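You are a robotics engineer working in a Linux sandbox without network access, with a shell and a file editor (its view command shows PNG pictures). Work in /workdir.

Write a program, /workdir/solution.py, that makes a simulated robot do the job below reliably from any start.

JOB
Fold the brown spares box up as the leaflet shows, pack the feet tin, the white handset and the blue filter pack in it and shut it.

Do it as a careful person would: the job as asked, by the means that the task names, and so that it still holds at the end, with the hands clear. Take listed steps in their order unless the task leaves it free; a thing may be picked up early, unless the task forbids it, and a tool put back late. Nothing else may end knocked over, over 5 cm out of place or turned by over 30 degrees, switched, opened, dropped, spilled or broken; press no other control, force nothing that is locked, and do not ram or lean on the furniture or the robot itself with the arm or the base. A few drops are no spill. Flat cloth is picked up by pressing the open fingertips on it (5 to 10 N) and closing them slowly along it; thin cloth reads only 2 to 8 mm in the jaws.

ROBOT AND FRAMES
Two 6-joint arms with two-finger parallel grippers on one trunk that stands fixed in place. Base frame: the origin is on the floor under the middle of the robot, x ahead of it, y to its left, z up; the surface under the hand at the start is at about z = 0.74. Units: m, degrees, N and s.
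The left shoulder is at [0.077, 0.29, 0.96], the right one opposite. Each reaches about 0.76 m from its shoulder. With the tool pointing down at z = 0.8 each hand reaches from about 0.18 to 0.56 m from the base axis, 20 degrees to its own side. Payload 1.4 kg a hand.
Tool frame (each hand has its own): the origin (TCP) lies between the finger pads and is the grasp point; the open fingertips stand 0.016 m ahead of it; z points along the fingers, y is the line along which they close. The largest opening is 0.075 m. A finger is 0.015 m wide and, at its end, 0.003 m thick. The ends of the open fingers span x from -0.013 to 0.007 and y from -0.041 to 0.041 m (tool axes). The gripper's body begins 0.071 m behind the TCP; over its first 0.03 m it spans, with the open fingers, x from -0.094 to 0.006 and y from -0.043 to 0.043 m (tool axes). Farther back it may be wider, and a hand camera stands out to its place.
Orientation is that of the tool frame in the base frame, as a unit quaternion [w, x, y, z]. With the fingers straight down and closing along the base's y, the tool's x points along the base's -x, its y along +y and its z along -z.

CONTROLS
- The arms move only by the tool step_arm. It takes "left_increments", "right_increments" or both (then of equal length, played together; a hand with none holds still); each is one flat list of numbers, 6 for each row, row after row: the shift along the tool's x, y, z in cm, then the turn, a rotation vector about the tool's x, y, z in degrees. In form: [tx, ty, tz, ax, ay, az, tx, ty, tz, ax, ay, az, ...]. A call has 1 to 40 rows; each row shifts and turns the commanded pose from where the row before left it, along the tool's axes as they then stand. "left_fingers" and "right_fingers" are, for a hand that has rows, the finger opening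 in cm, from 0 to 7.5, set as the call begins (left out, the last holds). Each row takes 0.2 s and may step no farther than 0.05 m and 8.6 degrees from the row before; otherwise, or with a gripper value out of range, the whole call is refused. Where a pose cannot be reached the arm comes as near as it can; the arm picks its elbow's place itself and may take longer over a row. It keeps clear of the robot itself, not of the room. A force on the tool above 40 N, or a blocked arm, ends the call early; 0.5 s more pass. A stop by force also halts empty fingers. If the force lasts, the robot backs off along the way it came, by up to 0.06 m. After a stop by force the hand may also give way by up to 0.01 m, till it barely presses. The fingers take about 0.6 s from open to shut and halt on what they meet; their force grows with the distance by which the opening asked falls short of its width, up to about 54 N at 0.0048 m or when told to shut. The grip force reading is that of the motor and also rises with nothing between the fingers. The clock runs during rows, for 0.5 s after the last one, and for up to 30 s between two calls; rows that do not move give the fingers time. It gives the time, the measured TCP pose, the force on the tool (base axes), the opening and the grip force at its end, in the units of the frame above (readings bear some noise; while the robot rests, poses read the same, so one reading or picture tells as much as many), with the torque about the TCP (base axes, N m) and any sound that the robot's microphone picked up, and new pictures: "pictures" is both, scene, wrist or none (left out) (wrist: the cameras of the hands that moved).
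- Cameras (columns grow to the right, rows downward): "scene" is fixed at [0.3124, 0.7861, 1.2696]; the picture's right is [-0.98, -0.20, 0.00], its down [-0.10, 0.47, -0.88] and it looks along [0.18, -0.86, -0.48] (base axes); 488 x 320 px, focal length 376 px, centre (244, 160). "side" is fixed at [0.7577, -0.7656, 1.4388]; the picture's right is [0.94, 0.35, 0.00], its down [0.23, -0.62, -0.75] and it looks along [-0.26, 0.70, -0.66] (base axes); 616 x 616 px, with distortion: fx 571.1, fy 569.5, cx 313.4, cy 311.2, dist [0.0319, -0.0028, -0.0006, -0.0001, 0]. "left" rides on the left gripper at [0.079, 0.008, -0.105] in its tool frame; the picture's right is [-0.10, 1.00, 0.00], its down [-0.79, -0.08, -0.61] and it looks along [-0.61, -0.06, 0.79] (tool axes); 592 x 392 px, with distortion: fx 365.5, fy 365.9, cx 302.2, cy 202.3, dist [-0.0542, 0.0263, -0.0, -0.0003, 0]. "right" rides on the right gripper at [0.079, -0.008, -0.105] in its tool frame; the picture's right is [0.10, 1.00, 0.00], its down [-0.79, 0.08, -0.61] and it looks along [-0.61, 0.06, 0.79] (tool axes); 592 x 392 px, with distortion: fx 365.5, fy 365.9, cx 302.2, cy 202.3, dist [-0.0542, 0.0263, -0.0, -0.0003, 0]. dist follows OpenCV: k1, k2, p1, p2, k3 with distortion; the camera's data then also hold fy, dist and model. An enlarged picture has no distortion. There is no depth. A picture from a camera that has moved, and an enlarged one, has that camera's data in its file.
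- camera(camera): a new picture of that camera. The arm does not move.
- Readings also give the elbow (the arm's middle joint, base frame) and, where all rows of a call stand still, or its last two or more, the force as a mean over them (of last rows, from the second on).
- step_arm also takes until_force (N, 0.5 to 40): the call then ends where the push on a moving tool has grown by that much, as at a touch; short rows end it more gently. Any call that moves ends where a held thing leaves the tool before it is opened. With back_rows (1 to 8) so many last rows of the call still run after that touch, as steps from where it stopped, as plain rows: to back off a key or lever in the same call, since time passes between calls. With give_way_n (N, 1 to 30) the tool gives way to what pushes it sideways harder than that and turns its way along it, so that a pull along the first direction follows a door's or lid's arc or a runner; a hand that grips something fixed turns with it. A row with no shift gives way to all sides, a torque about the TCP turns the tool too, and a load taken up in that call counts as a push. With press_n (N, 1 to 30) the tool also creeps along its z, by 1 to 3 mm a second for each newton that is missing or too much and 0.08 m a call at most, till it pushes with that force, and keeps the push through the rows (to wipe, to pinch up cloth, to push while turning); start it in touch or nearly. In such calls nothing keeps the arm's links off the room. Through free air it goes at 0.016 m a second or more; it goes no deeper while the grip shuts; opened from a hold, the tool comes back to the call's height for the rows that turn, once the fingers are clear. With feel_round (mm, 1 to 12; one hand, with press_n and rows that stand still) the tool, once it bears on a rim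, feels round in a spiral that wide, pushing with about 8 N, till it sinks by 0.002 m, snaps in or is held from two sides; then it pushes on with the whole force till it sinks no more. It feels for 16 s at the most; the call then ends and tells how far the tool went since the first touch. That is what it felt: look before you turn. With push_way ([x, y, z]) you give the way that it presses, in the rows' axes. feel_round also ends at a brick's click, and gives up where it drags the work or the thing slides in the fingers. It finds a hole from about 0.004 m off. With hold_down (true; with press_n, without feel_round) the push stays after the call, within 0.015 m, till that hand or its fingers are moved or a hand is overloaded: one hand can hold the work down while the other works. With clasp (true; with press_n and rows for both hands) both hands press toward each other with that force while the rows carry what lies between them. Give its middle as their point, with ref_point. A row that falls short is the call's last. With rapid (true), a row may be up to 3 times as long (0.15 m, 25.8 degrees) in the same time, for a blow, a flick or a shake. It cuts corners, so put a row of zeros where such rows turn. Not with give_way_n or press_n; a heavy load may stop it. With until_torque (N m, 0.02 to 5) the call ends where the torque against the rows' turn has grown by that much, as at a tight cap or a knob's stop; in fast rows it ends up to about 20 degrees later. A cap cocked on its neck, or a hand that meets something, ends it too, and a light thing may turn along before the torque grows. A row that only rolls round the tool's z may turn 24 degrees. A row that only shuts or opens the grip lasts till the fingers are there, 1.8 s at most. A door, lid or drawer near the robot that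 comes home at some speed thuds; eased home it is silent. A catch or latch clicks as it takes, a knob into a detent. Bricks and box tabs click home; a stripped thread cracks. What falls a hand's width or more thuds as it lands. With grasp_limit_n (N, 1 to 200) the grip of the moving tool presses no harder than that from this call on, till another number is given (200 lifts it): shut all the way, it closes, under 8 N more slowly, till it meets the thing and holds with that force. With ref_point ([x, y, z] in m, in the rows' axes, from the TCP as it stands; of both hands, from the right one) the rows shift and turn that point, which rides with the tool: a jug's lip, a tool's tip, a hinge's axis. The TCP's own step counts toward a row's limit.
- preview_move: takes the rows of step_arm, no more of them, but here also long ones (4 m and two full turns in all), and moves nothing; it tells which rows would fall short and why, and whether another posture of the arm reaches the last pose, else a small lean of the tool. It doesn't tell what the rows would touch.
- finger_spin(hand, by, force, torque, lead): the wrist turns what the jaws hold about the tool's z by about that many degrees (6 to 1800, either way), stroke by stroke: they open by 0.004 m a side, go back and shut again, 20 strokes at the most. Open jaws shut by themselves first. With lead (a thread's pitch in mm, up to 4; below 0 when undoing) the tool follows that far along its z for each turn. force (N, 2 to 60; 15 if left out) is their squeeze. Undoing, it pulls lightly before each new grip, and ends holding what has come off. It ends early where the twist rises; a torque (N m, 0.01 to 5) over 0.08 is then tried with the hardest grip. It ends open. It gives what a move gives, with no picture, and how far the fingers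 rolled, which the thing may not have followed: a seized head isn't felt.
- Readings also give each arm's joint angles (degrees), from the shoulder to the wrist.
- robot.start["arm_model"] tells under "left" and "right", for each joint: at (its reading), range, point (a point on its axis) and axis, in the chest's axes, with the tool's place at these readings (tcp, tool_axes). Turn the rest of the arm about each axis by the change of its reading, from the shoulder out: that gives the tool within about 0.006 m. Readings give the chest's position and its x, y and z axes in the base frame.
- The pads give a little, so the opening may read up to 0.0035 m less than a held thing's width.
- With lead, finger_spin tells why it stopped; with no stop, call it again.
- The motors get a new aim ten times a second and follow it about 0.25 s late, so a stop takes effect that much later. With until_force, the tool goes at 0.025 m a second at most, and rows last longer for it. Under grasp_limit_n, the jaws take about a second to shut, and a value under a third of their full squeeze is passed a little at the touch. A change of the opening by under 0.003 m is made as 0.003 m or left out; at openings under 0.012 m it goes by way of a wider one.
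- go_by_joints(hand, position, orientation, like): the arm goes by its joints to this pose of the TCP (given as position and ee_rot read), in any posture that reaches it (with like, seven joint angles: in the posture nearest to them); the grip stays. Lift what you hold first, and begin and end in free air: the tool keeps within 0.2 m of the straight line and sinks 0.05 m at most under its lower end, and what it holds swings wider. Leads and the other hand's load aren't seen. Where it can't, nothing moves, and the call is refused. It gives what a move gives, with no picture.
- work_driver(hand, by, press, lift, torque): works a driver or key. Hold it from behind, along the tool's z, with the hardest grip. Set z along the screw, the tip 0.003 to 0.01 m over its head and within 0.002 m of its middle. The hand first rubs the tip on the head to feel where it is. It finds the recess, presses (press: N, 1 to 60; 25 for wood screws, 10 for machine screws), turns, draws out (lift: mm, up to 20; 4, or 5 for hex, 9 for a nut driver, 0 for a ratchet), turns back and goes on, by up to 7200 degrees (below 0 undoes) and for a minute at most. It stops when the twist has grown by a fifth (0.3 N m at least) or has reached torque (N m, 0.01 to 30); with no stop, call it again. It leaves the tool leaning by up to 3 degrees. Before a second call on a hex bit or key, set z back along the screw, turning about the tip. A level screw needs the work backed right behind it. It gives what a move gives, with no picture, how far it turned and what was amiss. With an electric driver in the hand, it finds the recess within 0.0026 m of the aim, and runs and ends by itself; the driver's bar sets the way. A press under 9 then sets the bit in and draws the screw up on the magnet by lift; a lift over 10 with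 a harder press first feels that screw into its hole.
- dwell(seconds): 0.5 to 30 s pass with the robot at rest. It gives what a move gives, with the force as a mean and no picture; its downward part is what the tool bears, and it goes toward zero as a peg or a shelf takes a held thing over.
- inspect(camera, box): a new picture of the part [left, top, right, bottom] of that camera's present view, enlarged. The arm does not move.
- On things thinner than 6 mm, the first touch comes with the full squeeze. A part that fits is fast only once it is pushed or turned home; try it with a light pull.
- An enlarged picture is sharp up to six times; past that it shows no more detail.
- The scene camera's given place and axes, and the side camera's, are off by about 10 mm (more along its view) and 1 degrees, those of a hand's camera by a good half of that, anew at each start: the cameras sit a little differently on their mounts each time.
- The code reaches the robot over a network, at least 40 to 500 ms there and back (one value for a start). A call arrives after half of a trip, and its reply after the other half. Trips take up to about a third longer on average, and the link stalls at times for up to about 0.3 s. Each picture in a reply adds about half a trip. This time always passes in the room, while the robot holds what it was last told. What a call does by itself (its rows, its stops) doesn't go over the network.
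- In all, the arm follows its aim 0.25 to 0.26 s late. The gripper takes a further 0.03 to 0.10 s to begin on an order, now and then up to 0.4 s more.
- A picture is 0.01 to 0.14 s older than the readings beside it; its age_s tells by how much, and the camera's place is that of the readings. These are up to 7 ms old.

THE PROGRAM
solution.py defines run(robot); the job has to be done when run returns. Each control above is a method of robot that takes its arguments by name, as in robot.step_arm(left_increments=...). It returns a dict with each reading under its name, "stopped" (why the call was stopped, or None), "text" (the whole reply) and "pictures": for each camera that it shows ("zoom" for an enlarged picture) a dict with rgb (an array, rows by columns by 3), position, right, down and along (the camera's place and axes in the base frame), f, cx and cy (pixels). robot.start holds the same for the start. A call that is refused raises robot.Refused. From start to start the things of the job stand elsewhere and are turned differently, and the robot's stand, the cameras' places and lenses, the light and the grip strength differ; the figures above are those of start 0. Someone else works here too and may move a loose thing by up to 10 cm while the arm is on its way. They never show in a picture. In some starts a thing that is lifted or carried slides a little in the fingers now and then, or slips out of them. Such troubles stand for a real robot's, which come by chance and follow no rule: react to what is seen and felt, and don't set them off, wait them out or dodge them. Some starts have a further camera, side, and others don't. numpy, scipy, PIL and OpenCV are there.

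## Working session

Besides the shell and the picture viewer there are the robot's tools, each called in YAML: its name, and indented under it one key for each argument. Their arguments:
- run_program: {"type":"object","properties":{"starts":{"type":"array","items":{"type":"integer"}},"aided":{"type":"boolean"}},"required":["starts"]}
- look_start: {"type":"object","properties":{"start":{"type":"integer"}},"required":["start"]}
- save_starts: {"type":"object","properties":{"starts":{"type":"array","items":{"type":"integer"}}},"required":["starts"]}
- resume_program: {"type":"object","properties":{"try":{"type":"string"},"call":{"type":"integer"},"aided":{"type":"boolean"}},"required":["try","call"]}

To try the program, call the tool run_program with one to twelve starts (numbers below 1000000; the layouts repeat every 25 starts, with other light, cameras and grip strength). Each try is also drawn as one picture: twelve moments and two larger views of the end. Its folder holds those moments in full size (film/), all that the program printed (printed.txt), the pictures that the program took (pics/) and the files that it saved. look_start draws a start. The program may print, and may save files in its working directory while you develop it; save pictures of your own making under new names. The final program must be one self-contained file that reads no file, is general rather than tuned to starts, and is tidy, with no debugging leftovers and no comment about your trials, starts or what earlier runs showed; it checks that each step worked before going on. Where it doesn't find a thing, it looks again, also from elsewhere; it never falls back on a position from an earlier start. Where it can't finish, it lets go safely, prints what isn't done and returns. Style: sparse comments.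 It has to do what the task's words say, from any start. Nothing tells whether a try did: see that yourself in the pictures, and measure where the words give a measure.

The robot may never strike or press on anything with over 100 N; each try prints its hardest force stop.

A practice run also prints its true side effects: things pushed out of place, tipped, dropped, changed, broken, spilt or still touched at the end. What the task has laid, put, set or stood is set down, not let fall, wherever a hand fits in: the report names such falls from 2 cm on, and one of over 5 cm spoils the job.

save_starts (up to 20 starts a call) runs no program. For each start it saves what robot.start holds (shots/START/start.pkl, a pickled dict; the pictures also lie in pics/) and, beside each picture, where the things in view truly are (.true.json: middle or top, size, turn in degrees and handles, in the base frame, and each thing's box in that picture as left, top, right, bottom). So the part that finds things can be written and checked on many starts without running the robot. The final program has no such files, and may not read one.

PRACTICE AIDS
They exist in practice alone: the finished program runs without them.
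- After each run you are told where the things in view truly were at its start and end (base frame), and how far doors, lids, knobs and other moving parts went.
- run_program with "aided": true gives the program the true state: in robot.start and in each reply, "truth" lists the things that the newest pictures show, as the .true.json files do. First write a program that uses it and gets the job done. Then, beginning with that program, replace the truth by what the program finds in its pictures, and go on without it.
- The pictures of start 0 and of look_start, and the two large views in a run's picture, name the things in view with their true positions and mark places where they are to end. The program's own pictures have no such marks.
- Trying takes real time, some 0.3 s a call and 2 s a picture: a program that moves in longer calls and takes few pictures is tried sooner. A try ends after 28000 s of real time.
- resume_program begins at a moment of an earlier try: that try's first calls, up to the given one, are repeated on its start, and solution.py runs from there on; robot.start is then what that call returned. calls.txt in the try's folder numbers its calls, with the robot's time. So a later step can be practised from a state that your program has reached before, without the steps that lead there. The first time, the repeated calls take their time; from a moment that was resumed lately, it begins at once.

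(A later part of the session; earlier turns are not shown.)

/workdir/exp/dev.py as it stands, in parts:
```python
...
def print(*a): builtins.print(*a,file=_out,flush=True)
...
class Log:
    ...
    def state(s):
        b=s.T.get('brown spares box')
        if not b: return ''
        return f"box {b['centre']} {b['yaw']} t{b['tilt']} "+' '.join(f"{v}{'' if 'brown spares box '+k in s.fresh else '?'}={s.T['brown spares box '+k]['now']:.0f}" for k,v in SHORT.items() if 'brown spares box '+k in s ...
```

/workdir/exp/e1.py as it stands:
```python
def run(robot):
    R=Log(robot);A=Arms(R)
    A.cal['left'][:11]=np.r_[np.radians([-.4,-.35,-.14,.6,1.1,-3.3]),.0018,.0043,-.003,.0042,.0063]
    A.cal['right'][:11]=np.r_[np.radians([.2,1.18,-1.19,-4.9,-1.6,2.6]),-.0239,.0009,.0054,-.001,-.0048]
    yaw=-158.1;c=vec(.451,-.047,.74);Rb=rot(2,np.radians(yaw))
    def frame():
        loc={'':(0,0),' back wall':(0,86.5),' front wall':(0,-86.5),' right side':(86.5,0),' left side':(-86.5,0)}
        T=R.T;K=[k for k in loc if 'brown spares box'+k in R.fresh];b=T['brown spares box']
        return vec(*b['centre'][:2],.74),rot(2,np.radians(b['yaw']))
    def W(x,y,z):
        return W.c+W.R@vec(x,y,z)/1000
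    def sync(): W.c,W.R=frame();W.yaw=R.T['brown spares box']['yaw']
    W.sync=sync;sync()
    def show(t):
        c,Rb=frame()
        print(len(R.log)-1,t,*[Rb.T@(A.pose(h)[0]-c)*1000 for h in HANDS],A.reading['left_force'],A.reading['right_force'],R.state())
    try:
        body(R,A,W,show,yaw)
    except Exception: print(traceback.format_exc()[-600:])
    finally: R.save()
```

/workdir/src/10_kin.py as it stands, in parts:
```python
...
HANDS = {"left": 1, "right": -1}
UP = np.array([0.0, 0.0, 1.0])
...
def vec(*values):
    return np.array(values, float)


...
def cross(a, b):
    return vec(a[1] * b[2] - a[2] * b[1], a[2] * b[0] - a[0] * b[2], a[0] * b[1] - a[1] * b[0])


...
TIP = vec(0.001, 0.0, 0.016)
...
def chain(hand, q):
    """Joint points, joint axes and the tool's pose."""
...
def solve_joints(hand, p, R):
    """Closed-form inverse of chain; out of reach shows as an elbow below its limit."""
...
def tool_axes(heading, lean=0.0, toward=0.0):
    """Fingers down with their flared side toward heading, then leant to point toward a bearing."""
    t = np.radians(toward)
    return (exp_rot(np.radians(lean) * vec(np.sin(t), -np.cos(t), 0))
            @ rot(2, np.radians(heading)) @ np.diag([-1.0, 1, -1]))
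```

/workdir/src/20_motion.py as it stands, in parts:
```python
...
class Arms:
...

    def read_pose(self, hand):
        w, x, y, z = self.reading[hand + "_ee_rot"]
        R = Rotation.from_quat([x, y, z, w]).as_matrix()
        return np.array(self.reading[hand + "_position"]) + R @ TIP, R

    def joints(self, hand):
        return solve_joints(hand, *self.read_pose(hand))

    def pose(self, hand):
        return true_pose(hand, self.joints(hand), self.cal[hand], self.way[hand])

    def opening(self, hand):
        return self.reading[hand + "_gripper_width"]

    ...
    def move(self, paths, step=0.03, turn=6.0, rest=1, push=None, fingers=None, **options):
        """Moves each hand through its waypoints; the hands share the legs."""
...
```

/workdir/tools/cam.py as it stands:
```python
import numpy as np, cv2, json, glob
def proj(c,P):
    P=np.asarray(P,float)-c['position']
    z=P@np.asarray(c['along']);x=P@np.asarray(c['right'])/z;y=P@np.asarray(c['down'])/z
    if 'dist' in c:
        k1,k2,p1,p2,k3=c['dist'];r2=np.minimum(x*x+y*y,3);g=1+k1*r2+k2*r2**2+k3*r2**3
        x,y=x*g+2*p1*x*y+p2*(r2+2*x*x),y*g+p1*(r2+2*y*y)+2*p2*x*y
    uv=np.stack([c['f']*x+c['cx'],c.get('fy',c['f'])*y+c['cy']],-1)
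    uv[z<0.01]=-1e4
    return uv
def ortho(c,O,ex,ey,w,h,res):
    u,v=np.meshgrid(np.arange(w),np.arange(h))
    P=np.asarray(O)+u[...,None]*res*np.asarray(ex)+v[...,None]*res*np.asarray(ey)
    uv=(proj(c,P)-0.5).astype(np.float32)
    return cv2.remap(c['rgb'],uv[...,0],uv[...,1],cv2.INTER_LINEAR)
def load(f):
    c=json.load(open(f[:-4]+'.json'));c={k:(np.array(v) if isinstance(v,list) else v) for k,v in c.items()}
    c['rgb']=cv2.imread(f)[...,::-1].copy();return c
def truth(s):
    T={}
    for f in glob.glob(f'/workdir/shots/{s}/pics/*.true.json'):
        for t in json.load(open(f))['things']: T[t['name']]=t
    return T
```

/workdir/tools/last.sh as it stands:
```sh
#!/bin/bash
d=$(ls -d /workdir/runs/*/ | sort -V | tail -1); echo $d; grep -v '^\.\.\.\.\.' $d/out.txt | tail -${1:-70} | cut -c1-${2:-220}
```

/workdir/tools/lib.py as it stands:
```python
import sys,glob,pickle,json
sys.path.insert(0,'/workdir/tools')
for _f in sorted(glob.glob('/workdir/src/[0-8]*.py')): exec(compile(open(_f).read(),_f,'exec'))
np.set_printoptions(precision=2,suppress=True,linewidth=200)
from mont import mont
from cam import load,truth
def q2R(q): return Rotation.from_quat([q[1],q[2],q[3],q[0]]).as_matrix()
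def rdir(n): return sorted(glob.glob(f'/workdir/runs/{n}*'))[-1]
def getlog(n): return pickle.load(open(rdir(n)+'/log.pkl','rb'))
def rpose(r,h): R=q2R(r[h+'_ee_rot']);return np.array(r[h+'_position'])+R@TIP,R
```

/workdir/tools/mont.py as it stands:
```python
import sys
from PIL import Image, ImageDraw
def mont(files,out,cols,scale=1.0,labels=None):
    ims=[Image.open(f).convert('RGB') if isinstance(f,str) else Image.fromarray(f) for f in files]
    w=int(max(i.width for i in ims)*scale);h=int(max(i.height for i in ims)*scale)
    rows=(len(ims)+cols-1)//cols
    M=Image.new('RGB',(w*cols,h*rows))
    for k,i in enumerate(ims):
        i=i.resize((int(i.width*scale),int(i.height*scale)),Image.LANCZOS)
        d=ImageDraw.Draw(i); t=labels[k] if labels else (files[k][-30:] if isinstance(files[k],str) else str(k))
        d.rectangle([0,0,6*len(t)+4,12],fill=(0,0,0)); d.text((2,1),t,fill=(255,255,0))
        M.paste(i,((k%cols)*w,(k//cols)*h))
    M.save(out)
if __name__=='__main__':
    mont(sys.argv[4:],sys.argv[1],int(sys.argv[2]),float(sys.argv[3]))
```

run_program:
  starts: [0]
  aided: true

```text
start 0: the program ran to its end; ended at 157 s after 124 calls; force stops 0; side effects: none; picture: runs/012_start0/film.png
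truly, at the start (base frame, m): brown spares box middle [0.451, -0.047, 0.742], turned -158.0 degrees; feet tin middle [0.399, 0.304, 0.752], turned -49.0 degrees; brown spares box inside top [0.451, -0.048, 0.744], turned -158.0 degrees; white handset middle [0.643, 0.059, 0.748], turned 117.0 degrees; blue filter pack middle [0.663, -0.431, 0.75], turned -158.0 degrees; brown spares box right back ear middle [0.39, -0.188, 0.742], turned to -0.0 degrees (shut 90.0, open 0.0); brown spares box inner wall middle [0.391, 0.102, 0.742], turned to -0.0 degrees (shut 90.0, open 0.0); brown spares box right side middle [0.349, -0.088, 0.742], turned to 0.1 degrees (shut 90.0, open 0.0); brown spares box wall top middle [0.4, 0.079, 0.742], turned to -0.0 degrees (shut 90.0, open 0.0); brown spares box right front ear middle [0.308, 0.016, 0.742], turned to 0.0 degrees (shut 90.0, open 0.0); brown spares box front wall middle [0.41, 0.055, 0.742], turned to -0.0 degrees (shut 90.0, open 0.0); brown spares box right lid wing middle [0.44, -0.285, 0.742], turned to 0.0 degrees (shut 90.0, open 0.0); brown spares box back wall middle [0.492, -0.148, 0.742], turned to 0.0 degrees (shut 90.0, open 0.0); brown spares box left front ear middle [0.51, 0.098, 0.743], turned to -0.0 degrees (shut 90.0, open 0.0); brown spares box lid middle [0.531, -0.245, 0.742], turned to -0.0 degrees (shut 90.0, open 0.0); brown spares box left back ear middle [0.592, -0.107, 0.743], turned to -0.0 degrees (shut 90.0, open 0.0)
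truly, at the end (base frame, m): brown spares box middle [0.451, -0.047, 0.742], turned -158.0 degrees; feet tin middle [0.399, 0.304, 0.752], turned -49.0 degrees; brown spares box inside top [0.451, -0.048, 0.744], turned -158.0 degrees; white handset middle [0.643, 0.059, 0.748], turned 117.0 degrees; blue filter pack middle [0.663, -0.431, 0.75], turned -158.0 degrees; brown spares box right back ear middle [0.39, -0.188, 0.742], turned to -0.0 degrees (shut 90.0, open 0.0); brown spares box back wall middle [0.492, -0.148, 0.742], turned to 0.0 degrees (shut 90.0, open 0.0); brown spares box right lid wing middle [0.44, -0.285, 0.742], turned to 0.0 degrees (shut 90.0, open 0.0); brown spares box lid middle [0.531, -0.245, 0.742], turned to -0.0 degrees (shut 90.0, open 0.0); brown spares box inner wall middle [0.391, 0.102, 0.742], turned to -0.0 degrees (shut 90.0, open 0.0); brown spares box right side middle [0.349, -0.088, 0.742], turned to 0.1 degrees (shut 90.0, open 0.0); brown spares box wall top middle [0.4, 0.079, 0.742], turned to -0.0 degrees (shut 90.0, open 0.0); brown spares box left front ear middle [0.51, 0.098, 0.743], turned to -0.0 degrees (shut 90.0, open 0.0); brown spares box front wall middle [0.41, 0.055, 0.742], turned to -0.0 degrees (shut 90.0, open 0.0); brown spares box left back ear middle [0.592, -0.107, 0.743], turned to -0.0 degrees (shut 90.0, open 0.0); brown spares box left lid wing middle [0.624, -0.21, 0.743], turned to 0.2 degrees (shut 90.0, open 0.0)
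truly, parts that move: brown spares box right back ear turns from 90 (shut) to 0 (open) degrees: -0 at the start, -0 to -0 on the way, -0 at the end; brown spares box inner wall turns from 90 (shut) to 0 (open) degrees: -0 at the start, -0 to -0 on the way, -0 at the end; brown spares box right side turns from 90 (shut) to 0 (open) degrees: 0.1 at the start, 0.1 to 0.1 on the way, 0.1 at the end; brown spares box wall top turns from 90 (shut) to 0 (open) degrees: -0 at the start, -0 to -0 on the way, -0 at the end; brown spares box right front ear turns from 90 (shut) to 0 (open) degrees: 0 at the start, 0 to 0 on the way, 0 at the end; brown spares box front wall turns from 90 (shut) to 0 (open) degrees: -0 at the start, -0 to -0 on the way, -0 at the end; brown spares box right lid wing turns from 90 (shut) to 0 (open) degrees: 0 at the start, 0 to 0 on the way, 0 at the end; brown spares box back wall turns from 90 (shut) to 0 (open) degrees: 0 at the start, 0 to 0 on the way, 0 at the end
```

```bash
cd /workdir && tools/last.sh 80
```

```text
/workdir/runs/012_start0/
-4.00 [-3.7  -2.29 -3.03 -2.65 -3.1  -2.92] [-4.09 -2.32 -3.14 -2.51 -2.65 -3.22]
-3.50 [-3.52 -2.2  -3.17 -2.57 -2.98 -3.19] [-3.79 -2.25 -3.32 -2.32 -3.   -3.44]
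-3.25 [-3.41 -2.13 -3.23 -2.57 -3.   -3.07] [-3.68 -2.28 -3.26 -2.36 -2.91 -3.44]
-3.00 [-3.42 -2.12 -3.26 -2.51 -2.89 -3.08] [-3.48 -2.29 -3.3  -2.34 -2.93 -3.46]
-2.75 [-3.2  -2.16 -3.17 -2.56 -2.9  -3.09] [-3.12 -2.41 -3.09 -2.5  -2.96 -3.34]
-2.50 [-2.96 -2.21 -3.1  -2.57 -2.93 -2.97] [-2.93 -2.34 -3.2  -2.33 -2.76 -3.5 ]
-2.25 [-2.75 -2.2  -3.03 -2.61 -2.83 -2.98] [-2.72 -2.19 -3.31 -2.12 -2.85 -3.11]
-2.00 [-2.49 -2.12 -2.96 -2.5  -2.81 -2.94] [-2.33 -2.32 -3.08 -2.18 -2.8  -2.95]
-1.75 [-2.21 -2.13 -2.72 -2.52 -2.68 -2.41] [-2.09 -2.26 -2.72 -2.12 -2.82 -2.42]
-1.50 [-1.98 -2.19 -2.45 -2.37 -2.33 -2.27] [-1.74 -2.33 -2.37 -2.14 -2.79 -2.22]
-1.25 [-1.79 -2.12 -2.13 -2.1  -2.18 -1.93] [-1.66 -2.38 -1.94 -2.17 -2.27 -2.04]
-1.00 [-1.57 -2.05 -1.59 -1.86 -1.72 -1.9 ] [-1.28 -2.31 -1.77 -2.11 -2.09 -2.06]
-0.75 [-1.3  -2.1  -1.25 -1.63 -1.65 -1.6 ] [-1.25 -1.83 -1.75 -1.93 -1.7  -1.77]
-0.50 [-0.98 -2.01 -1.21 -1.55 -1.36 -1.51] [-0.85 -1.76 -1.47 -1.74 -1.6  -1.2 ]
-0.25 [-0.74 -1.72 -1.2  -1.34 -1.29 -1.13] [-0.45 -1.63 -1.22 -1.36 -1.46 -1.15]
0.00 [-0.57 -1.51 -0.61 -1.18 -0.84 -0.93] [-0.33 -1.53 -0.59 -1.36 -0.97 -0.67]
0.25 [-0.38 -1.33 -0.42 -0.98 -0.52 -0.61] [-0.03 -0.94 -0.66 -0.76 -0.82 -0.67]
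0.50 [-0.05 -1.11  0.07 -0.71 -0.43 -0.38] [ 0.1  -0.67 -0.61 -0.55 -0.66 -0.37]
0.75 [ 0.09 -0.64  0.05 -0.22  0.04 -0.22] [ 0.46 -0.59  0.   -0.45 -0.5   0.08]
1.00 [ 0.44 -0.32  0.28 -0.01  0.2  -0.1 ] [ 0.59 -0.27  0.12 -0.27 -0.19  0.45]
0.50 [ 0.43 -0.33  0.28 -0.02  0.09  0.01] [ 0.38 -0.26  0.16 -0.39 -0.2   0.39]
0.25 [ 0.28 -0.25  0.13 -0.07  0.12 -0.03] [ 0.32 -0.32  0.27 -0.54 -0.17  0.33]
0.00 [ 0.2  -0.19  0.05  0.03 -0.02  0.01] [ 0.29 -0.29  0.23 -0.54 -0.19  0.44]
-0.25 [ 0.16 -0.31  0.13 -0.18 -0.07 -0.04] [-0.09 -0.24  0.13 -0.42 -0.16  0.39]
-0.50 [ 0.1  -0.32  0.12 -0.16 -0.07 -0.09] [-0.23 -0.28  0.18 -0.47 -0.15  0.14]
-0.75 [-0.07 -0.29  0.03 -0.1  -0.07 -0.15] [-0.48 -0.2   0.07 -0.49 -0.13  0.01]
-1.00 [-0.32 -0.3  -0.16 -0.18 -0.24 -0.18] [-0.72 -0.31  0.11 -0.67 -0.21 -0.3 ]
-1.25 [-0.73 -0.3  -1.   -0.21 -0.36 -0.25] [-0.87 -0.27 -0.09 -0.69 -0.3  -0.41]
-1.50 [-0.87 -0.35 -0.98 -0.27 -0.69 -0.62] [-1.14 -0.22 -0.81 -0.6  -0.46 -0.93]
-1.75 [-1.1  -0.42 -1.01 -0.24 -0.9  -0.75] [-1.52 -0.27 -0.88 -0.68 -0.64 -0.82]
-2.00 [-1.41 -0.39 -1.17 -0.9  -1.15 -1.08] [-1.68 -0.27 -1.16 -0.64 -1.05 -1.42]
-2.25 [-1.63 -0.43 -1.21 -1.   -1.34 -1.3 ] [-2.02 -0.36 -1.16 -0.87 -1.25 -1.36]
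-2.50 [-2.06 -0.51 -1.59 -1.08 -1.53 -1.52] [-2.14 -0.96 -1.29 -1.17 -1.72 -1.55]
-2.75 [-2.09 -0.62 -1.84 -1.22 -1.97 -1.8 ] [-2.51 -1.01 -1.65 -1.29 -1.71 -2.2 ]
-3.00 [-2.5  -1.08 -1.98 -1.68 -2.25 -1.91] [-2.64 -1.5  -1.53 -1.75 -1.97 -2.21]
-3.25 [-2.62 -1.2  -2.79 -1.7  -2.55 -2.42] [-2.91 -1.75 -1.74 -2.05 -2.2  -2.37]
-3.50 [-2.87 -1.44 -2.78 -1.89 -2.77 -2.35] [-3.23 -1.81 -2.07 -2.32 -2.44 -2.48]
1 [-1.8   0.79 -0.28] [-3.33  1.23 -1.25] [-3.77  3.2  -1.84] [-4.12 -0.69 -2.09] [ 0.2   0.18  0.41  0.38 -0.15  0.18] [ 0.13  0.37  0.26  0.44 -0.01  0.13]
2 [-1.11  0.37 -2.68] [-3.57 -1.45 -2.42] [-1.77  0.79 -1.37] [-1.8  -0.14 -0.09] [ 0.02  0.04  0.22  0.11 -0.12  0.15] [ 0.04 -0.07  0.03  0.38 -0.03 -0.06]
3 [-0.02 -0.   -2.24] [-1.99  1.32 -1.77] [-2.17  0.98 -2.25] [-2.59 -1.21 -2.68] [ 0.12  0.16  0.28  0.   -0.13  0.3 ] [-0.1   0.12  0.52 -0.23  0.09  0.17]
1 [-1.46 -0.15 -1.95] [-2.2  -2.14 -5.2 ] [-1.37  0.07 -1.55] [-4.03 -1.05 -2.9 ] [ 0.08  0.19  0.15  0.02 -0.17  0.21] [ 0.14  0.17  0.57  0.01 -0.16 -0.03]
2 [-1.96 -0.49 -2.02] [-2.39  0.67 -1.8 ] [-2.01 -0.07 -1.22] [-2.06 -0.67 -0.7 ] [-0.02  0.1   0.24  0.07  0.01  0.25] [ 0.08 -0.18  0.51 -0.15 -0.07  0.15]
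3 [-1.74  0.8  -1.03] [-3.97 -1.11 -3.23] [-0.35  1.07 -0.82] [-2.29 -0.04 -0.84] [ 0.18  0.16 -0.01  0.07 -0.05  0.04] [-0.07 -0.07  0.37 -0.01 -0.07 -0.02]
1 [-1.97  0.96 -1.09] [-1.01  1.68 -2.18] [-2.44  0.2  -1.97] [-2.69  0.24 -3.6 ] [ 0.03  0.28  0.21  0.09 -0.15  0.11] [-0.04  0.23  0.56 -0.29  0.26  0.03]
2 [-2.98 -0.04 -2.48] [-2.   -1.92 -2.51] [-1.71  0.26 -1.29] [-2.09 -0.55 -2.38] [ 0.06  0.08  0.26 -0.04 -0.07  0.09] [-0.1   0.08  0.49 -0.26  0.01 -0.3 ]
3 [-1.05 -0.37 -2.38] [-1.95  1.24 -4.25] [-0.89 -0.35 -1.28] [-2.34 -0.45 -2.56] [ 0.07  0.17  0.19 -0.12 -0.11 -0.25] [-0.04  0.21  0.36 -0.11 -0.09 -0.1 ]
1 [-1.18 -0.14 -2.37] [-2.34  1.11 -1.98] [-1.55  0.02 -1.66] [-2.79 -0.24 -3.67] [ 0.12  0.42  0.04  0.1  -0.2   0.1 ] [ 0.11  0.39  0.37 -0.02 -0.06  0.18]
2 [-1.28  1.   -2.27] [-1.54 -1.62 -1.05] [-1.51  1.43 -1.47] [-3.69 -1.41 -3.36] [ 0.28  0.14  0.23  0.03 -0.11 -0.03] [-0.06  0.12  0.63 -0.15  0.   -0.1 ]
3 [-3.43  1.4  -2.18] [-1.56  1.55 -2.35] [-0.84  1.48 -0.04] [-2.02 -1.13 -3.64] [ 0.24  0.05 -0.12  0.4  -0.1  -0.02] [-0.03  0.35  0.38 -0.18 -0.03  0.02]
t: 156.7
left_position: [0.4165, 0.2332, 0.8297]
left_ee_rot: [0.155, 0.073, 0.982, 0.081]
left_force: [0.6, -0.7, 0.6]
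left_mean force: [0.05, 0.1, 0.14]
left_ft_torque: [0.03, 0.02, 0.01]
left_gripper_width: 0.0751
left_finger_force: 0.2
left_joint angles: [15.7, 23.2, 0.0, 112.3, 28.6, 102.5, 5.3]
left_elbow: [0.179, 0.266, 1.2031]
right_position: [0.4404, -0.2011, 0.839]
right_ee_rot: [0.063, -0.081, 0.98, -0.173]
right_force: [-1.1, 0.0, -0.1]
right_mean force: [-0.27, 0.13, -0.04]
right_ft_torque: [0.0, 0.01, 0.01]
right_gripper_width: 0.0751
right_finger_force: 0.1
right_joint angles: [22.1, 40.6, 0.0, 83.6, 54.7, 111.2, 12.4]
right_elbow: [0.2381, -0.2279, 1.1599]
left joints allow a turn about the tool's z of: [130.0, -110.0]
right joints allow a turn about the tool's z of: [110.0, -130.0]
chest position: [0.0002, -0.0002, 0.96]
chest axes: [[1.0, 0.0, 0.0], [0.0, 1.0, 0.0], [0.0, 0.0, 1.0]]
```

```bash
cd /workdir && cat > /tmp/a.py <<'E'
exec(open('/workdir/tools/lib.py').read())
L=getlog('012')
for n,k,r in L[:72]:
    if n=='step_arm': print(r['right_joint angles'],np.degrees(solve_joints('right',*rpose(r,'right'))),r['right_position'],r['right_force'])
E
python3 /tmp/a.py
```

```text
[7.5, 29.1, 0.0, 96.2, 52.6, 70.7, -11.4] [  7.52  29.03  96.22  52.62  19.31 -11.38] [0.3993, -0.208, 0.8631] [-3.0, -0.1, 0.1]
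[3.2, 27.9, 0.0, 92.1, 48.8, 71.9, -15.9] [  3.2   27.81  92.21  48.68  18.11 -15.85] [0.4472, -0.238, 0.8833] [1.4, -0.1, -1.0]
[3.5, 27.8, 0.0, 92.1, 48.7, 72.2, -16.1] [  3.51  27.87  92.02  48.86  17.75 -16.07] [0.4472, -0.2371, 0.8834] [1.3, 0.2, -0.4]
[3.6, 27.8, 0.0, 92.1, 48.7, 72.2, -16.1] [  3.61  27.84  92.08  48.83  17.85 -16.07] [0.4469, -0.2361, 0.8834] [0.8, -0.4, -0.7]
[3.8, 27.8, 0.0, 92.1, 48.8, 72.1, -16.1] [  3.82  27.83  92.04  48.85  17.83 -16.09] [0.4468, -0.2348, 0.8836] [0.7, -0.9, -0.8]
[4.2, 27.8, 0.0, 92.1, 48.8, 72.2, -16.0] [  4.18  27.71  92.25  48.68  17.79 -15.97] [0.4461, -0.2324, 0.8835] [0.1, -0.2, 0.1]
[4.4, 27.8, 0.0, 92.1, 48.9, 72.1, -16.0] [  4.37  27.78  92.14  48.86  18.   -16.13] [0.4456, -0.2307, 0.8836] [0.8, -0.4, 0.7]
[4.6, 27.8, 0.0, 92.2, 48.9, 72.1, -15.7] [  4.57  27.93  92.03  49.07  17.91 -15.74] [0.4448, -0.2293, 0.8831] [0.6, -0.3, 0.1]
[5.0, 27.8, 0.0, 92.3, 48.9, 72.1, -15.5] [  4.97  27.8   92.27  49.01  17.95 -15.58] [0.4434, -0.2265, 0.883] [1.8, 0.0, 1.5]
[5.2, 27.8, 0.0, 92.7, 49.0, 72.1, -15.0] [  5.2   27.86  92.62  49.06  17.94 -15.05] [0.4407, -0.2248, 0.8812] [-0.2, 0.3, 0.8]
[5.6, 27.8, 0.0, 93.0, 49.0, 72.0, -14.9] [  5.56  27.79  92.97  49.05  17.97 -14.85] [0.4384, -0.2224, 0.8802] [0.6, -0.5, 0.9]
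[5.6, 27.8, 0.0, 93.3, 49.1, 71.5, -14.7] [  5.64  27.75  93.4   49.01  18.49 -14.67] [0.4359, -0.2205, 0.8791] [-0.8, -0.4, 1.9]
[6.0, 27.8, 0.0, 93.6, 49.1, 71.4, -14.6] [  6.01  27.81  93.57  49.08  18.67 -14.69] [0.434, -0.2177, 0.8781] [0.6, -1.1, 0.9]
[6.0, 28.3, 0.0, 93.6, 49.3, 70.9, -14.4] [  6.04  28.29  93.59  49.26  19.06 -14.4 ] [0.4322, -0.2164, 0.8754] [-0.1, -0.4, 0.7]
[6.5, 28.3, 0.0, 94.0, 49.3, 70.9, -13.8] [  6.45  28.36  93.88  49.45  19.16 -13.83] [0.4289, -0.2134, 0.874] [-0.1, 0.1, 1.9]
[6.9, 28.4, 0.0, 94.2, 49.7, 70.8, -13.7] [  6.84  28.49  94.13  49.82  19.29 -13.78] [0.4251, -0.2108, 0.8724] [-0.6, -0.2, 0.6]
[7.0, 28.6, 0.0, 94.8, 49.9, 70.2, -13.3] [  6.96  28.6   94.75  49.83  19.79 -13.3 ] [0.4209, -0.2088, 0.8698] [-0.3, 0.5, 0.4]
[7.2, 29.2, 0.0, 94.7, 50.4, 70.1, -13.3] [  7.26  29.18  94.69  50.43  19.94 -13.3 ] [0.4173, -0.2069, 0.8668] [-0.5, -0.7, 1.2]
[7.4, 29.4, 0.0, 94.8, 50.6, 70.0, -13.0] [  7.4   29.45  94.73  50.64  20.1  -13.  ] [0.4154, -0.2056, 0.8653] [-0.6, -0.4, 0.3]
[7.8, 29.5, 0.0, 95.4, 50.7, 69.8, -12.5] [  7.75  29.53  95.35  50.73  20.26 -12.55] [0.4106, -0.2032, 0.8628] [0.0, -0.7, 0.4]
[7.9, 29.8, 0.0, 95.5, 50.8, 69.4, -12.2] [  7.88  29.85  95.47  50.91  20.56 -12.18] [0.4082, -0.2016, 0.8609] [0.4, -1.2, 1.0]
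[7.6, 29.9, 0.0, 95.5, 50.8, 69.4, -12.3] [  7.67  29.87  95.51  50.8   20.56 -12.24] [0.4088, -0.2029, 0.8606] [-1.2, 0.0, 0.3]
[7.6, 29.9, 0.0, 95.5, 50.7, 69.4, -12.3] [  7.61  29.81  95.61  50.65  20.59 -12.3 ] [0.409, -0.2032, 0.8605] [-0.1, -0.1, 0.1]
[7.6, 29.9, 0.0, 95.5, 50.7, 69.4, -12.2] [  7.59  29.83  95.57  50.65  20.57 -12.19] [0.4092, -0.2033, 0.8605] [-1.5, 0.0, -0.6]
[7.2, 29.9, 0.0, 95.5, 50.7, 69.4, -12.3] [  7.21  29.89  95.48  50.77  20.6  -12.24] [0.4098, -0.2056, 0.8606] [-1.3, 0.3, -1.0]
[7.1, 29.9, 0.0, 95.5, 50.7, 69.4, -12.4] [  7.06  29.84  95.53  50.72  20.61 -12.49] [0.4101, -0.2066, 0.8606] [-0.1, 1.6, 0.0]
[6.9, 29.9, 0.0, 95.5, 50.6, 69.4, -12.5] [  6.81  29.93  95.42  50.7   20.63 -12.62] [0.4111, -0.2081, 0.8605] [-0.6, 0.8, -0.5]
[6.6, 29.9, 0.0, 95.4, 50.6, 69.4, -12.9] [  6.58  29.81  95.46  50.52  20.55 -12.93] [0.4123, -0.2099, 0.8608] [-0.5, 1.0, -0.4]
[6.5, 29.9, 0.0, 95.2, 50.5, 69.6, -13.0] [  6.43  29.85  95.25  50.49  20.46 -13.04] [0.4138, -0.211, 0.8612] [0.1, 0.0, -0.6]
[6.1, 29.9, 0.0, 94.6, 50.5, 69.7, -13.5] [  6.16  29.91  94.53  50.59  20.3  -13.56] [0.418, -0.2131, 0.8633] [-1.1, 0.5, -0.5]
[5.8, 29.9, 0.0, 94.5, 50.5, 69.8, -13.5] [  5.78  29.85  94.47  50.5   20.11 -13.45] [0.4194, -0.2158, 0.8637] [0.0, -0.2, -2.5]
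[5.6, 29.8, 0.0, 94.3, 50.4, 70.3, -14.0] [  5.62  29.86  94.18  50.54  19.71 -14.05] [0.4214, -0.2182, 0.8643] [-1.1, -0.1, -0.7]
[5.3, 29.8, 0.0, 94.2, 50.3, 70.6, -14.0] [  5.27  29.77  94.19  50.31  19.51 -13.99] [0.423, -0.2208, 0.8646] [-0.2, 0.8, -0.3]
[5.2, 29.2, 0.0, 94.0, 50.0, 71.0, -14.2] [  5.16  29.16  94.06  50.02  19.04 -14.18] [0.4263, -0.2227, 0.8683] [1.0, 0.2, -1.0]
[4.8, 29.1, 0.0, 93.8, 49.8, 71.0, -14.8] [  4.78  29.11  93.69  49.9   19.05 -14.83] [0.4296, -0.2253, 0.8699] [0.7, -0.1, -0.9]
```

```bash
cd /workdir
cat > /tmp/a.py <<'E'
exec(open('/workdir/tools/lib.py').read())
from cam import ortho
L=getlog('012')
r=L[-1][2];print(r['left_joint angles'],np.degrees(solve_joints('left',*rpose(r,'left'))))
ims=[]
for s in range(25):
    c=load(glob.glob(f'shots/{s}/pics/*side.png')[0])
    im=ortho(c,(0.95,.65,.74),(0,-1,0),(-1,0,0),325,215,.004).copy()
    for x in (.2,.3,.4,.5,.6,.7): cv2.line(im,(0,int((.95-x)/.004)),(12,int((.95-x)/.004)),(0,255,0))
    cv2.line(im,(162,200),(162,215),(0,255,0))
    for y in (.3,-.3): cv2.circle(im,(int((.65-y)/.004),int((.95-.06)/.004)),int(.5/.004),(0,255,255))
    ims.append(im)
mont(ims,'view/m.png',5)
E
python3 /tmp/a.py
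```

```text
[15.7, 23.2, 0.0, 112.3, 28.6, 102.5, 5.3] [-15.67  23.17 112.34  28.58  12.52  -5.41]
```

View /workdir/view/m.png

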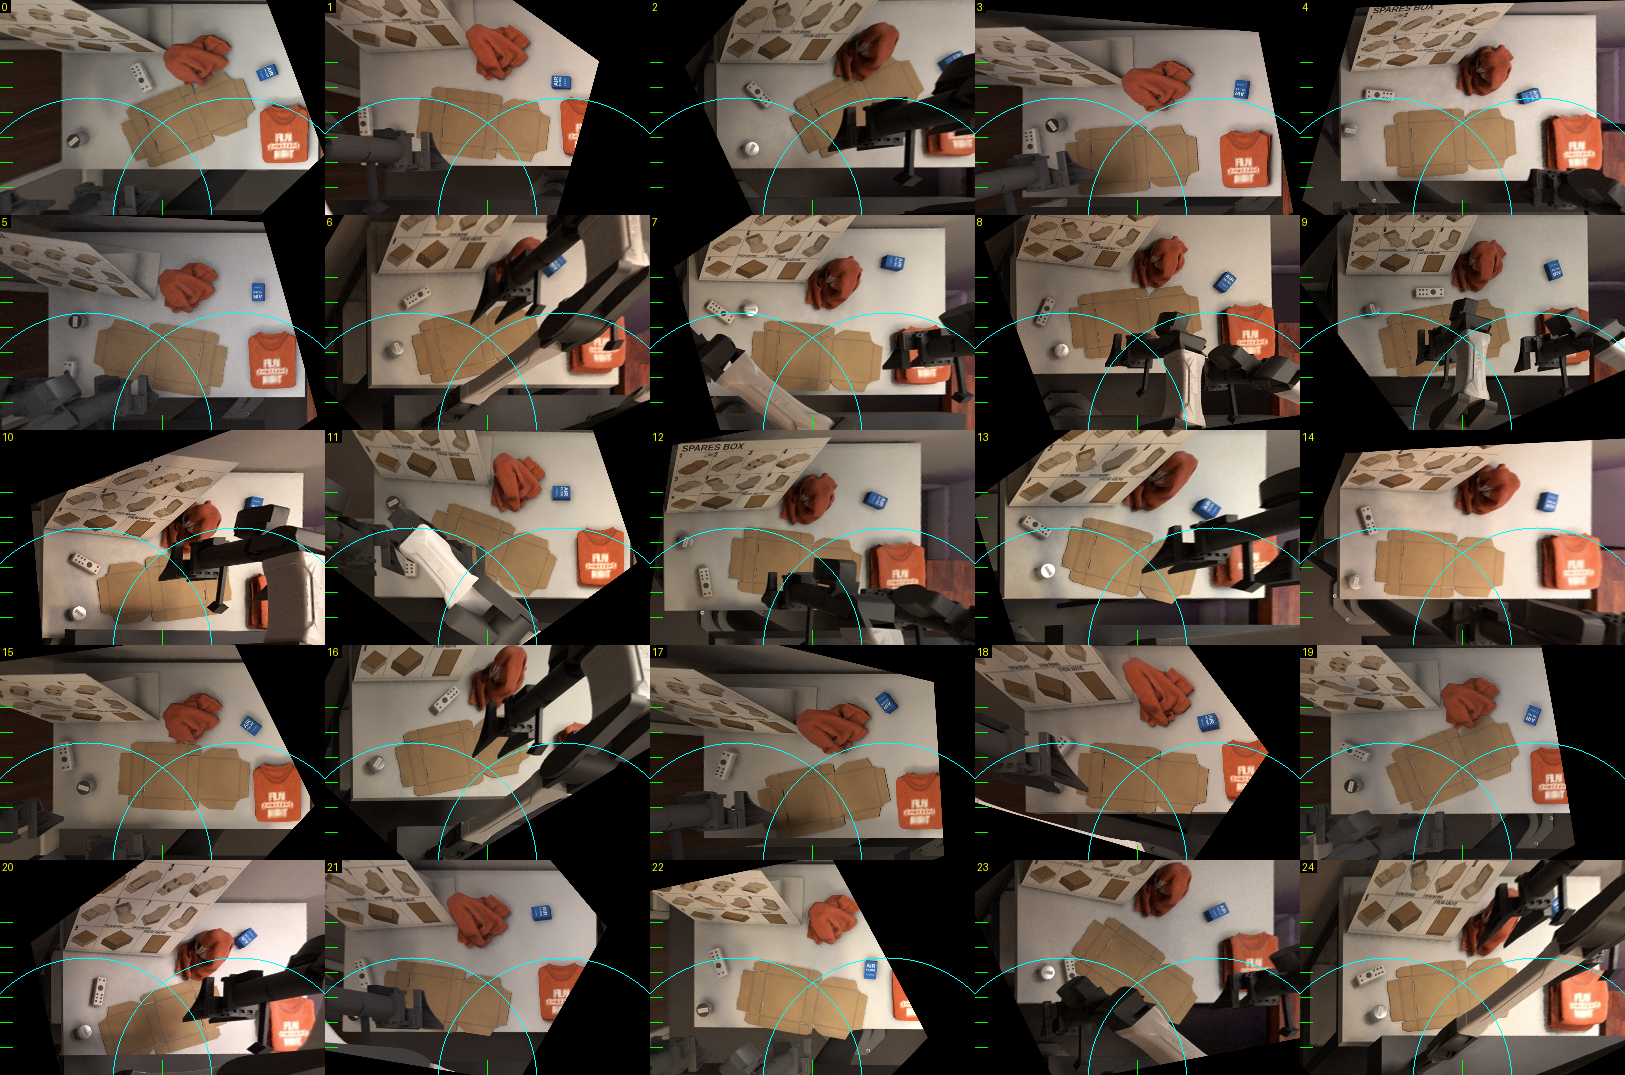

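```bash
cd /workdir && python3 - <<'E'
import re
s=open('src/20_motion.py').read()
old=s[s.index("    def read_pose"):s.index("    def pose(")]
new='''    def read_pose(self, hand):
        return chain(hand, self.joints(hand))[2:]

    def joints(self, hand):
        """The joint readings, refined by the finer position reading."""
        a = self.reading[hand + "_joint angles"]
        side = HANDS[hand]
        q = np.radians([-side * a[0], a[1], a[3], a[4], side * (a[5] - 90), -side * a[6]])
        points, axes, p, R = chain(hand, q)
        J = np.cross(axes, p - points)
        return q + J @ np.linalg.solve(J.T @ J, self.reading[hand + "_position"] + R @ TIP - p)

'''
s=s.replace(old,new)
open('src/20_motion.py','w').write(s)
E
cat exp/e1.py - <<'E' | tools/build.sh
def body(R,A,W,show,yaw):
    P=dict(pictures='scene')
    H=tool_axes(0,10,60)
    A.move({'right':[(W(20,70,30),H)]},fingers={'right':.05})
    A.move({'right':[(W(20,70,2),H)]},push={'right':vec(0,0,-18)},**P);show('hold')
    w=.04
    def F(x,y,z,lean):
        T=tool_axes(yaw+180,lean,yaw+90)
        return W(x,y,z)-T[:,1]*w/2,T
    def sh(t):
        p,T=A.pose('left');b=R.T['brown spares box']
        print(len(R.log)-1,t,W.R.T@(p+T[:,1]*w/2-W.c)*1000,A.reading['left_force'],R.state())
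    for lean in (12,30,50):
        W.sync()
        A.move({'left':[F(105,-160,70,lean),F(105,-153,15,lean)]},fingers={'left':w})
        A.move({'left':[F(105,-153,0,lean)]},step=.005,push={'left':vec(0,0,-3)},**P);sh(f'lean {lean}')
        for y,z in ((-146,0),(-140,0),(-134,0),(-128,0),(-128,3),(-128,6),(-128,10),(-120,20),(-100,35)):
            A.move({'left':[F(105,y,z,lean)]},step=.003,push={'left':vec(0,0,-2)},**P);sh((y,z))
        if R.T['brown spares box right front ear']['now']>20:
            for y,z in ((-83,35),(-120,35),(-65,32),(-120,35),(-50,20),(-120,35)):
                A.move({'left':[F(105,y,z,0)]},step=.01,**P);sh((y,z))
            R.dwell(seconds=20);A.move({'left':[F(105,y,z,0)]},**P);sh('later')
            break
        A.move({'left':[F(105,-150,70,lean)]})
E
```

```text
(no output)
```

run_program:
  starts: [0]
  aided: true

```text
start 0: the program ran to its end; ended at 53 s after 53 calls; force stops 0; side effects: sb box back is still touched; picture: runs/013_start0/film.png
truly, at the start (base frame, m): brown spares box middle [0.451, -0.047, 0.742], turned -158.0 degrees; feet tin middle [0.399, 0.304, 0.752], turned -49.0 degrees; brown spares box inside top [0.451, -0.048, 0.744], turned -158.0 degrees; white handset middle [0.643, 0.059, 0.748], turned 117.0 degrees; blue filter pack middle [0.663, -0.431, 0.75], turned -158.0 degrees; brown spares box right back ear middle [0.39, -0.188, 0.742], turned to -0.0 degrees (shut 90.0, open 0.0); brown spares box inner wall middle [0.391, 0.102, 0.742], turned to -0.0 degrees (shut 90.0, open 0.0); brown spares box right side middle [0.349, -0.088, 0.742], turned to 0.1 degrees (shut 90.0, open 0.0); brown spares box wall top middle [0.4, 0.079, 0.742], turned to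 -0.0 degrees (shut 90.0, open 0.0); brown spares box right front ear middle [0.308, 0.016, 0.742], turned to 0.0 degrees (shut 90.0, open 0.0); brown spares box front wall middle [0.41, 0.055, 0.742], turned to -0.0 degrees (shut 90.0, open 0.0); brown spares box right lid wing middle [0.44, -0.285, 0.742], turned to 0.0 degrees (shut 90.0, open 0.0); brown spares box back wall middle [0.492, -0.148, 0.742], turned to 0.0 degrees (shut 90.0, open 0.0); brown spares box left front ear middle [0.51, 0.098, 0.743], turned to -0.0 degrees (shut 90.0, open 0.0); brown spares box lid middle [0.531, -0.245, 0.742], turned to -0.0 degrees (shut 90.0, open 0.0); brown spares box left back ear middle [0.592, -0.107, 0.743], turned to -0.0 degrees (shut 90.0, open 0.0)
truly, at the end (base frame, m): brown spares box middle [0.45, -0.047, 0.742], turned -158.0 degrees; feet tin middle [0.399, 0.304, 0.752], turned -49.0 degrees; brown spares box inside top [0.451, -0.048, 0.743], turned -158.0 degrees; white handset middle [0.643, 0.059, 0.748], turned 117.0 degrees; blue filter pack middle [0.663, -0.431, 0.75], turned -158.0 degrees; brown spares box back wall middle [0.491, -0.148, 0.741], turned to -0.0 degrees (shut 90.0, open 0.0); brown spares box right back ear middle [0.39, -0.188, 0.742], turned to 0.2 degrees (shut 90.0, open 0.0); brown spares box right front ear middle [0.307, 0.016, 0.742], turned to 0.0 degrees (shut 90.0, open 0.0); brown spares box right side middle [0.349, -0.088, 0.742], turned to 0.3 degrees (shut 90.0, open 0.0); brown spares box wall top middle [0.4, 0.078, 0.742], turned to 0.0 degrees (shut 90.0, open 0.0); brown spares box inner wall middle [0.39, 0.102, 0.742], turned to 0.0 degrees (shut 90.0, open 0.0); brown spares box left back ear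 middle [0.592, -0.107, 0.742], turned to 0.8 degrees (shut 90.0, open 0.0); brown spares box front wall middle [0.409, 0.054, 0.742], turned to -0.0 degrees (shut 90.0, open 0.0); brown spares box lid middle [0.53, -0.245, 0.743], turned to 0.7 degrees (shut 90.0, open 0.0); brown spares box left side middle [0.552, -0.006, 0.742], turned to 0.0 degrees (shut 90.0, open 0.0); brown spares box right lid wing middle [0.439, -0.285, 0.743], turned to 0.0 degrees (shut 90.0, open 0.0)
truly, parts that move: brown spares box right back ear turns from 90 (shut) to 0 (open) degrees: -0 at the start, -0 to 0.2 on the way, 0.2 at the end; brown spares box inner wall turns from 90 (shut) to 0 (open) degrees: -0 at the start, -0 to -0 on the way, 0 at the end; brown spares box right side turns from 90 (shut) to 0 (open) degrees: 0.1 at the start, 0.1 to 0.3 on the way, 0.3 at the end; brown spares box wall top turns from 90 (shut) to 0 (open) degrees: -0 at the start, -0 to -0 on the way, 0 at the end; brown spares box right front ear turns from 90 (shut) to 0 (open) degrees: 0 at the start, 0 to 0.1 on the way, 0 at the end; brown spares box front wall turns from 90 (shut) to 0 (open) degrees: -0 at the start, -0 to -0 on the way, -0 at the end; brown spares box right lid wing turns from 90 (shut) to 0 (open) degrees: 0 at the start, 0 to 0 on the way, 0 at the end; brown spares box back wall turns from 90 (shut) to 0 (open) degrees: 0 at the start, 0 to 0 on the way, -0 at the end
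```

```bash
cd /workdir && tools/last.sh 80
```

```text
/workdir/runs/013_start0/
4 hold [  60.4 -210.4  194.9] [28.  72.3  5.7] [-0.1, 0.1, -0.8] [-1.1, -0.9, 25.3] box [0.45, -0.047, 0.742] -158.0 t0 wL=2
8 lean 12 [ 107.2 -164.5    1.3] [-0.5, 3.3, 12.0] box [0.45, -0.047, 0.742] -158.0 t0 wL?=2
10 (-146, 0) [ 107.4 -164.2    1.4] [-2.4, 5.2, 7.7] box [0.45, -0.047, 0.742] -158.0 t0 wL?=2
12 (-140, 0) [ 107.6 -163.6    1.3] [-2.5, 5.6, 8.3] box [0.45, -0.047, 0.742] -158.0 t0 wL?=2
14 (-134, 0) [ 107.7 -163.3    1.3] [-2.1, 5.9, 9.7] box [0.45, -0.047, 0.742] -158.0 t0 wL?=2
16 (-128, 0) [ 107.2 -163.4    1.1] [-3.2, 6.2, 9.8] box [0.45, -0.047, 0.742] -158.0 t0 wL?=2
18 (-128, 3) [ 106.9 -163.4    1. ] [-0.5, 4.6, 5.7] box [0.45, -0.047, 0.742] -158.0 t0 wL?=2
20 (-128, 6) [ 107.1 -162.5    1.5] [-0.4, 3.3, 1.9] box [0.45, -0.047, 0.742] -158.0 t0 wL?=2
22 (-128, 10) [ 106.5 -155.3    1.5] [0.4, 1.2, -0.3] box [0.45, -0.047, 0.742] -158.0 t0 wL?=2
24 (-120, 20) [ 100.7 -131.9    9.6] [0.8, 1.5, -1.3] box [0.45, -0.047, 0.742] -158.0 t0 wL?=2
26 (-100, 35) [  99.1 -109.4   28. ] [-2.3, 2.6, 0.3] box [0.45, -0.047, 0.742] -158.0 t0 wL?=2
32 lean 30 [ 106.9 -162.9    1.8] [-1.5, 7.6, 15.7] box [0.45, -0.047, 0.742] -158.0 t0 wL?=2
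34 (-146, 0) [ 106.9 -162.6    1.7] [-3.9, 10.2, 17.1] box [0.45, -0.047, 0.742] -158.0 t0 wL?=2
36 (-140, 0) [ 107.3 -162.1    1.7] [-3.8, 11.7, 18.9] box [0.45, -0.047, 0.742] -158.0 t0 wL?=2
38 (-134, 0) [ 107.7 -161.5    2.1] [-5.0, 13.4, 21.7] box [0.45, -0.047, 0.742] -158.0 t0 wL?=2
40 (-128, 0) [ 107.8 -161.1    2. ] [-4.6, 15.6, 24.9] box [0.45, -0.047, 0.742] -158.0 t0 wL?=2
42 (-128, 3) [ 107.6 -161.     2.8] [-3.0, 11.6, 16.4] box [0.45, -0.047, 0.742] -158.0 t0 wL?=2
44 (-128, 6) [ 107.8 -161.2    2.4] [-2.5, 10.1, 14.6] box [0.45, -0.047, 0.742] -158.0 t0 wL?=2
46 (-128, 10) [ 108.  -161.5    2. ] [-2.8, 10.4, 11.3] box [0.45, -0.047, 0.742] -158.0 t0 wL?=2
48 (-120, 20) [ 102.5 -134.    12.4] [-0.5, 0.1, -1.6] box [0.45, -0.047, 0.742] -158.0 t0 wL?=2
50 (-100, 35) [ 101.6 -108.4   28.3] [0.0, 0.3, -1.1] box [0.45, -0.047, 0.742] -158.0 t0 wL?=2
F(105,-160,70,lean),F(105,-153,15,lean)]},fingers={'left':w})
    ~~~~~~^^^^^^^^^^^^^^^^^^^^^^^^^^^^^^^^^^^^^^^^^^^^^^^^^^^^^^^^^^^^^^^^^^^^^^^
  File "solution.py", line 280, in move
    return self.send({h: c + c[-1:] * rest for h, c in commands.items()}, **options)
           ~~~~~~~~~^^^^^^^^^^^^^^^^^^^^^^^^^^^^^^^^^^^^^^^^^^^^^^^^^^^^^^^^^^^^^^^^
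  File "solution.py", line 215, in send
    raise Failed(check)
<run_path>.Failed: left hand would fall short: row 6 (row 6: the arm would meet the robot's body; short by 0.025 m and 2.0 degrees; another posture of the arm reaches the last pose)
```

```bash
cd /workdir && cat exp/e1.py - <<'E' | tools/build.sh
def body(R,A,W,show,yaw):
    P=dict(pictures='scene')
    def fold(h,hinge,d,L,heading,grip,N):
        W.sync()
        d=vec(*d,0);o=W.R@d;hinge=vec(*hinge,0)
        bearing=np.degrees(np.arctan2(o[1],o[0]))
        def F(u,z,lean,w):
            T=tool_axes(heading,lean,bearing)
            s=np.sign(T[:,1]@o)
            return W(*(hinge+d*u+UP*z))+s*T[:,1]*w/2,T
        def sh(t):
            p,T=A.pose(h);s=np.sign(T[:,1]@o);w=A.opening(h)
            a,b=[vec((p+k*s*T[:,1]*w/2-W(*hinge))@o,(p+k*s*T[:,1]*w/2)[2]-.74)*1000 for k in (1,-1)]
            print(len(R.log)-1,t,'A',a,'B',b,A.reading[h+'_force'],A.reading[h+'_finger_force'],R.state())
            return a,b
        w=(L+22)/1000
        A.move({h:[F(-10,70,-2,w),F(-10,12,-2,w)]},fingers={h:w})
        A.move({h:[F(-10,2,-2,w)]},step=.004,**P);a,b=sh('down')
        A.move({h:[F(*b,-2,w)]},push={h:vec(0,0,-N)},**P);a,b=sh('press')
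        A.move({h:[F(*b,-2,(L-b[0])/1000)]},push={h:vec(0,0,-N)},rest=6,fingers={h:0},grasp_limit_n=grip,**P);a,b=sh('pinch')
        for lean in (3,10,20,30,40):
            A.move({h:[F(*b,lean,A.opening(h))]},turn=3,push={h:vec(0,0,-N)},**P);a,b=sh(lean)
        A.move({h:[F(*b,lean,.075)]},fingers={h:.075},rest=3,**P);sh('open')
        A.move({h:[F(-10,90,0,.075)]},**P);sh('up')
    fold('left',(86.5,-30),(1,0),45,yaw+90,5,12)
    fold('left',(0,-138.3),(0,-1),45,yaw+180,5,12)
    fold('right',(82,220),(1,0),37,yaw+270,5,12)
E
```

```text
(no output)
```

run_program:
  starts: [0]
  aided: true

```text
start 0: the program ran to its end; ended at 0 s after 1 calls; force stops 0; side effects: none; picture: runs/014_start0/film.png
truly, at the start (base frame, m): brown spares box middle [0.451, -0.047, 0.742], turned -158.0 degrees; feet tin middle [0.399, 0.304, 0.752], turned -49.0 degrees; brown spares box inside top [0.451, -0.048, 0.744], turned -158.0 degrees; white handset middle [0.643, 0.059, 0.748], turned 117.0 degrees; blue filter pack middle [0.663, -0.431, 0.75], turned -158.0 degrees; brown spares box right back ear middle [0.39, -0.188, 0.742], turned to -0.0 degrees (shut 90.0, open 0.0); brown spares box inner wall middle [0.391, 0.102, 0.742], turned to -0.0 degrees (shut 90.0, open 0.0); brown spares box right side middle [0.349, -0.088, 0.742], turned to 0.1 degrees (shut 90.0, open 0.0); brown spares box wall top middle [0.4, 0.079, 0.742], turned to -0.0 degrees (shut 90.0, open 0.0); brown spares box right front ear middle [0.308, 0.016, 0.742], turned to 0.0 degrees (shut 90.0, open 0.0); brown spares box front wall middle [0.41, 0.055, 0.742], turned to -0.0 degrees (shut 90.0, open 0.0); brown spares box right lid wing middle [0.44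, -0.285, 0.742], turned to 0.0 degrees (shut 90.0, open 0.0); brown spares box back wall middle [0.492, -0.148, 0.742], turned to 0.0 degrees (shut 90.0, open 0.0); brown spares box left front ear middle [0.51, 0.098, 0.743], turned to -0.0 degrees (shut 90.0, open 0.0); brown spares box lid middle [0.531, -0.245, 0.742], turned to -0.0 degrees (shut 90.0, open 0.0); brown spares box left back ear middle [0.592, -0.107, 0.743], turned to -0.0 degrees (shut 90.0, open 0.0)
truly, at the end (base frame, m): brown spares box middle [0.451, -0.047, 0.742], turned -158.0 degrees; feet tin middle [0.399, 0.304, 0.752], turned -49.0 degrees; brown spares box inside top [0.451, -0.048, 0.744], turned -158.0 degrees; white handset middle [0.643, 0.059, 0.748], turned 117.0 degrees; blue filter pack middle [0.663, -0.431, 0.75], turned -158.0 degrees; brown spares box right back ear middle [0.39, -0.188, 0.742], turned to -0.0 degrees (shut 90.0, open 0.0); brown spares box inner wall middle [0.391, 0.102, 0.742], turned to -0.0 degrees (shut 90.0, open 0.0); brown spares box right side middle [0.349, -0.088, 0.742], turned to 0.1 degrees (shut 90.0, open 0.0); brown spares box wall top middle [0.4, 0.079, 0.742], turned to -0.0 degrees (shut 90.0, open 0.0); brown spares box right front ear middle [0.308, 0.016, 0.742], turned to 0.0 degrees (shut 90.0, open 0.0); brown spares box front wall middle [0.41, 0.055, 0.742], turned to -0.0 degrees (shut 90.0, open 0.0); brown spares box right lid wing middle [0.44, -0.285, 0.742], turned to 0.0 degrees (shut 90.0, open 0.0); brown spares box back wall middle [0.492, -0.148, 0.742], turned to 0.0 degrees (shut 90.0, open 0.0); brown spares box left front ear middle [0.51, 0.098, 0.743], turned to -0.0 degrees (shut 90.0, open 0.0); brown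 spares box lid middle [0.531, -0.245, 0.742], turned to -0.0 degrees (shut 90.0, open 0.0); brown spares box left back ear middle [0.592, -0.107, 0.743], turned to -0.0 degrees (shut 90.0, open 0.0)
truly, parts that move: brown spares box right back ear turns from 90 (shut) to 0 (open) degrees: -0 at the start, -0 to -0 on the way, -0 at the end; brown spares box inner wall turns from 90 (shut) to 0 (open) degrees: -0 at the start, -0 to -0 on the way, -0 at the end; brown spares box right side turns from 90 (shut) to 0 (open) degrees: 0.1 at the start, 0.1 to 0.1 on the way, 0.1 at the end; brown spares box wall top turns from 90 (shut) to 0 (open) degrees: -0 at the start, -0 to -0 on the way, -0 at the end; brown spares box right front ear turns from 90 (shut) to 0 (open) degrees: 0 at the start, 0 to 0 on the way, 0 at the end; brown spares box front wall turns from 90 (shut) to 0 (open) degrees: -0 at the start, -0 to -0 on the way, -0 at the end; brown spares box right lid wing turns from 90 (shut) to 0 (open) degrees: 0 at the start, 0 to 0 on the way, 0 at the end; brown spares box back wall turns from 90 (shut) to 0 (open) degrees: 0 at the start, 0 to 0 on the way, 0 at the end
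```

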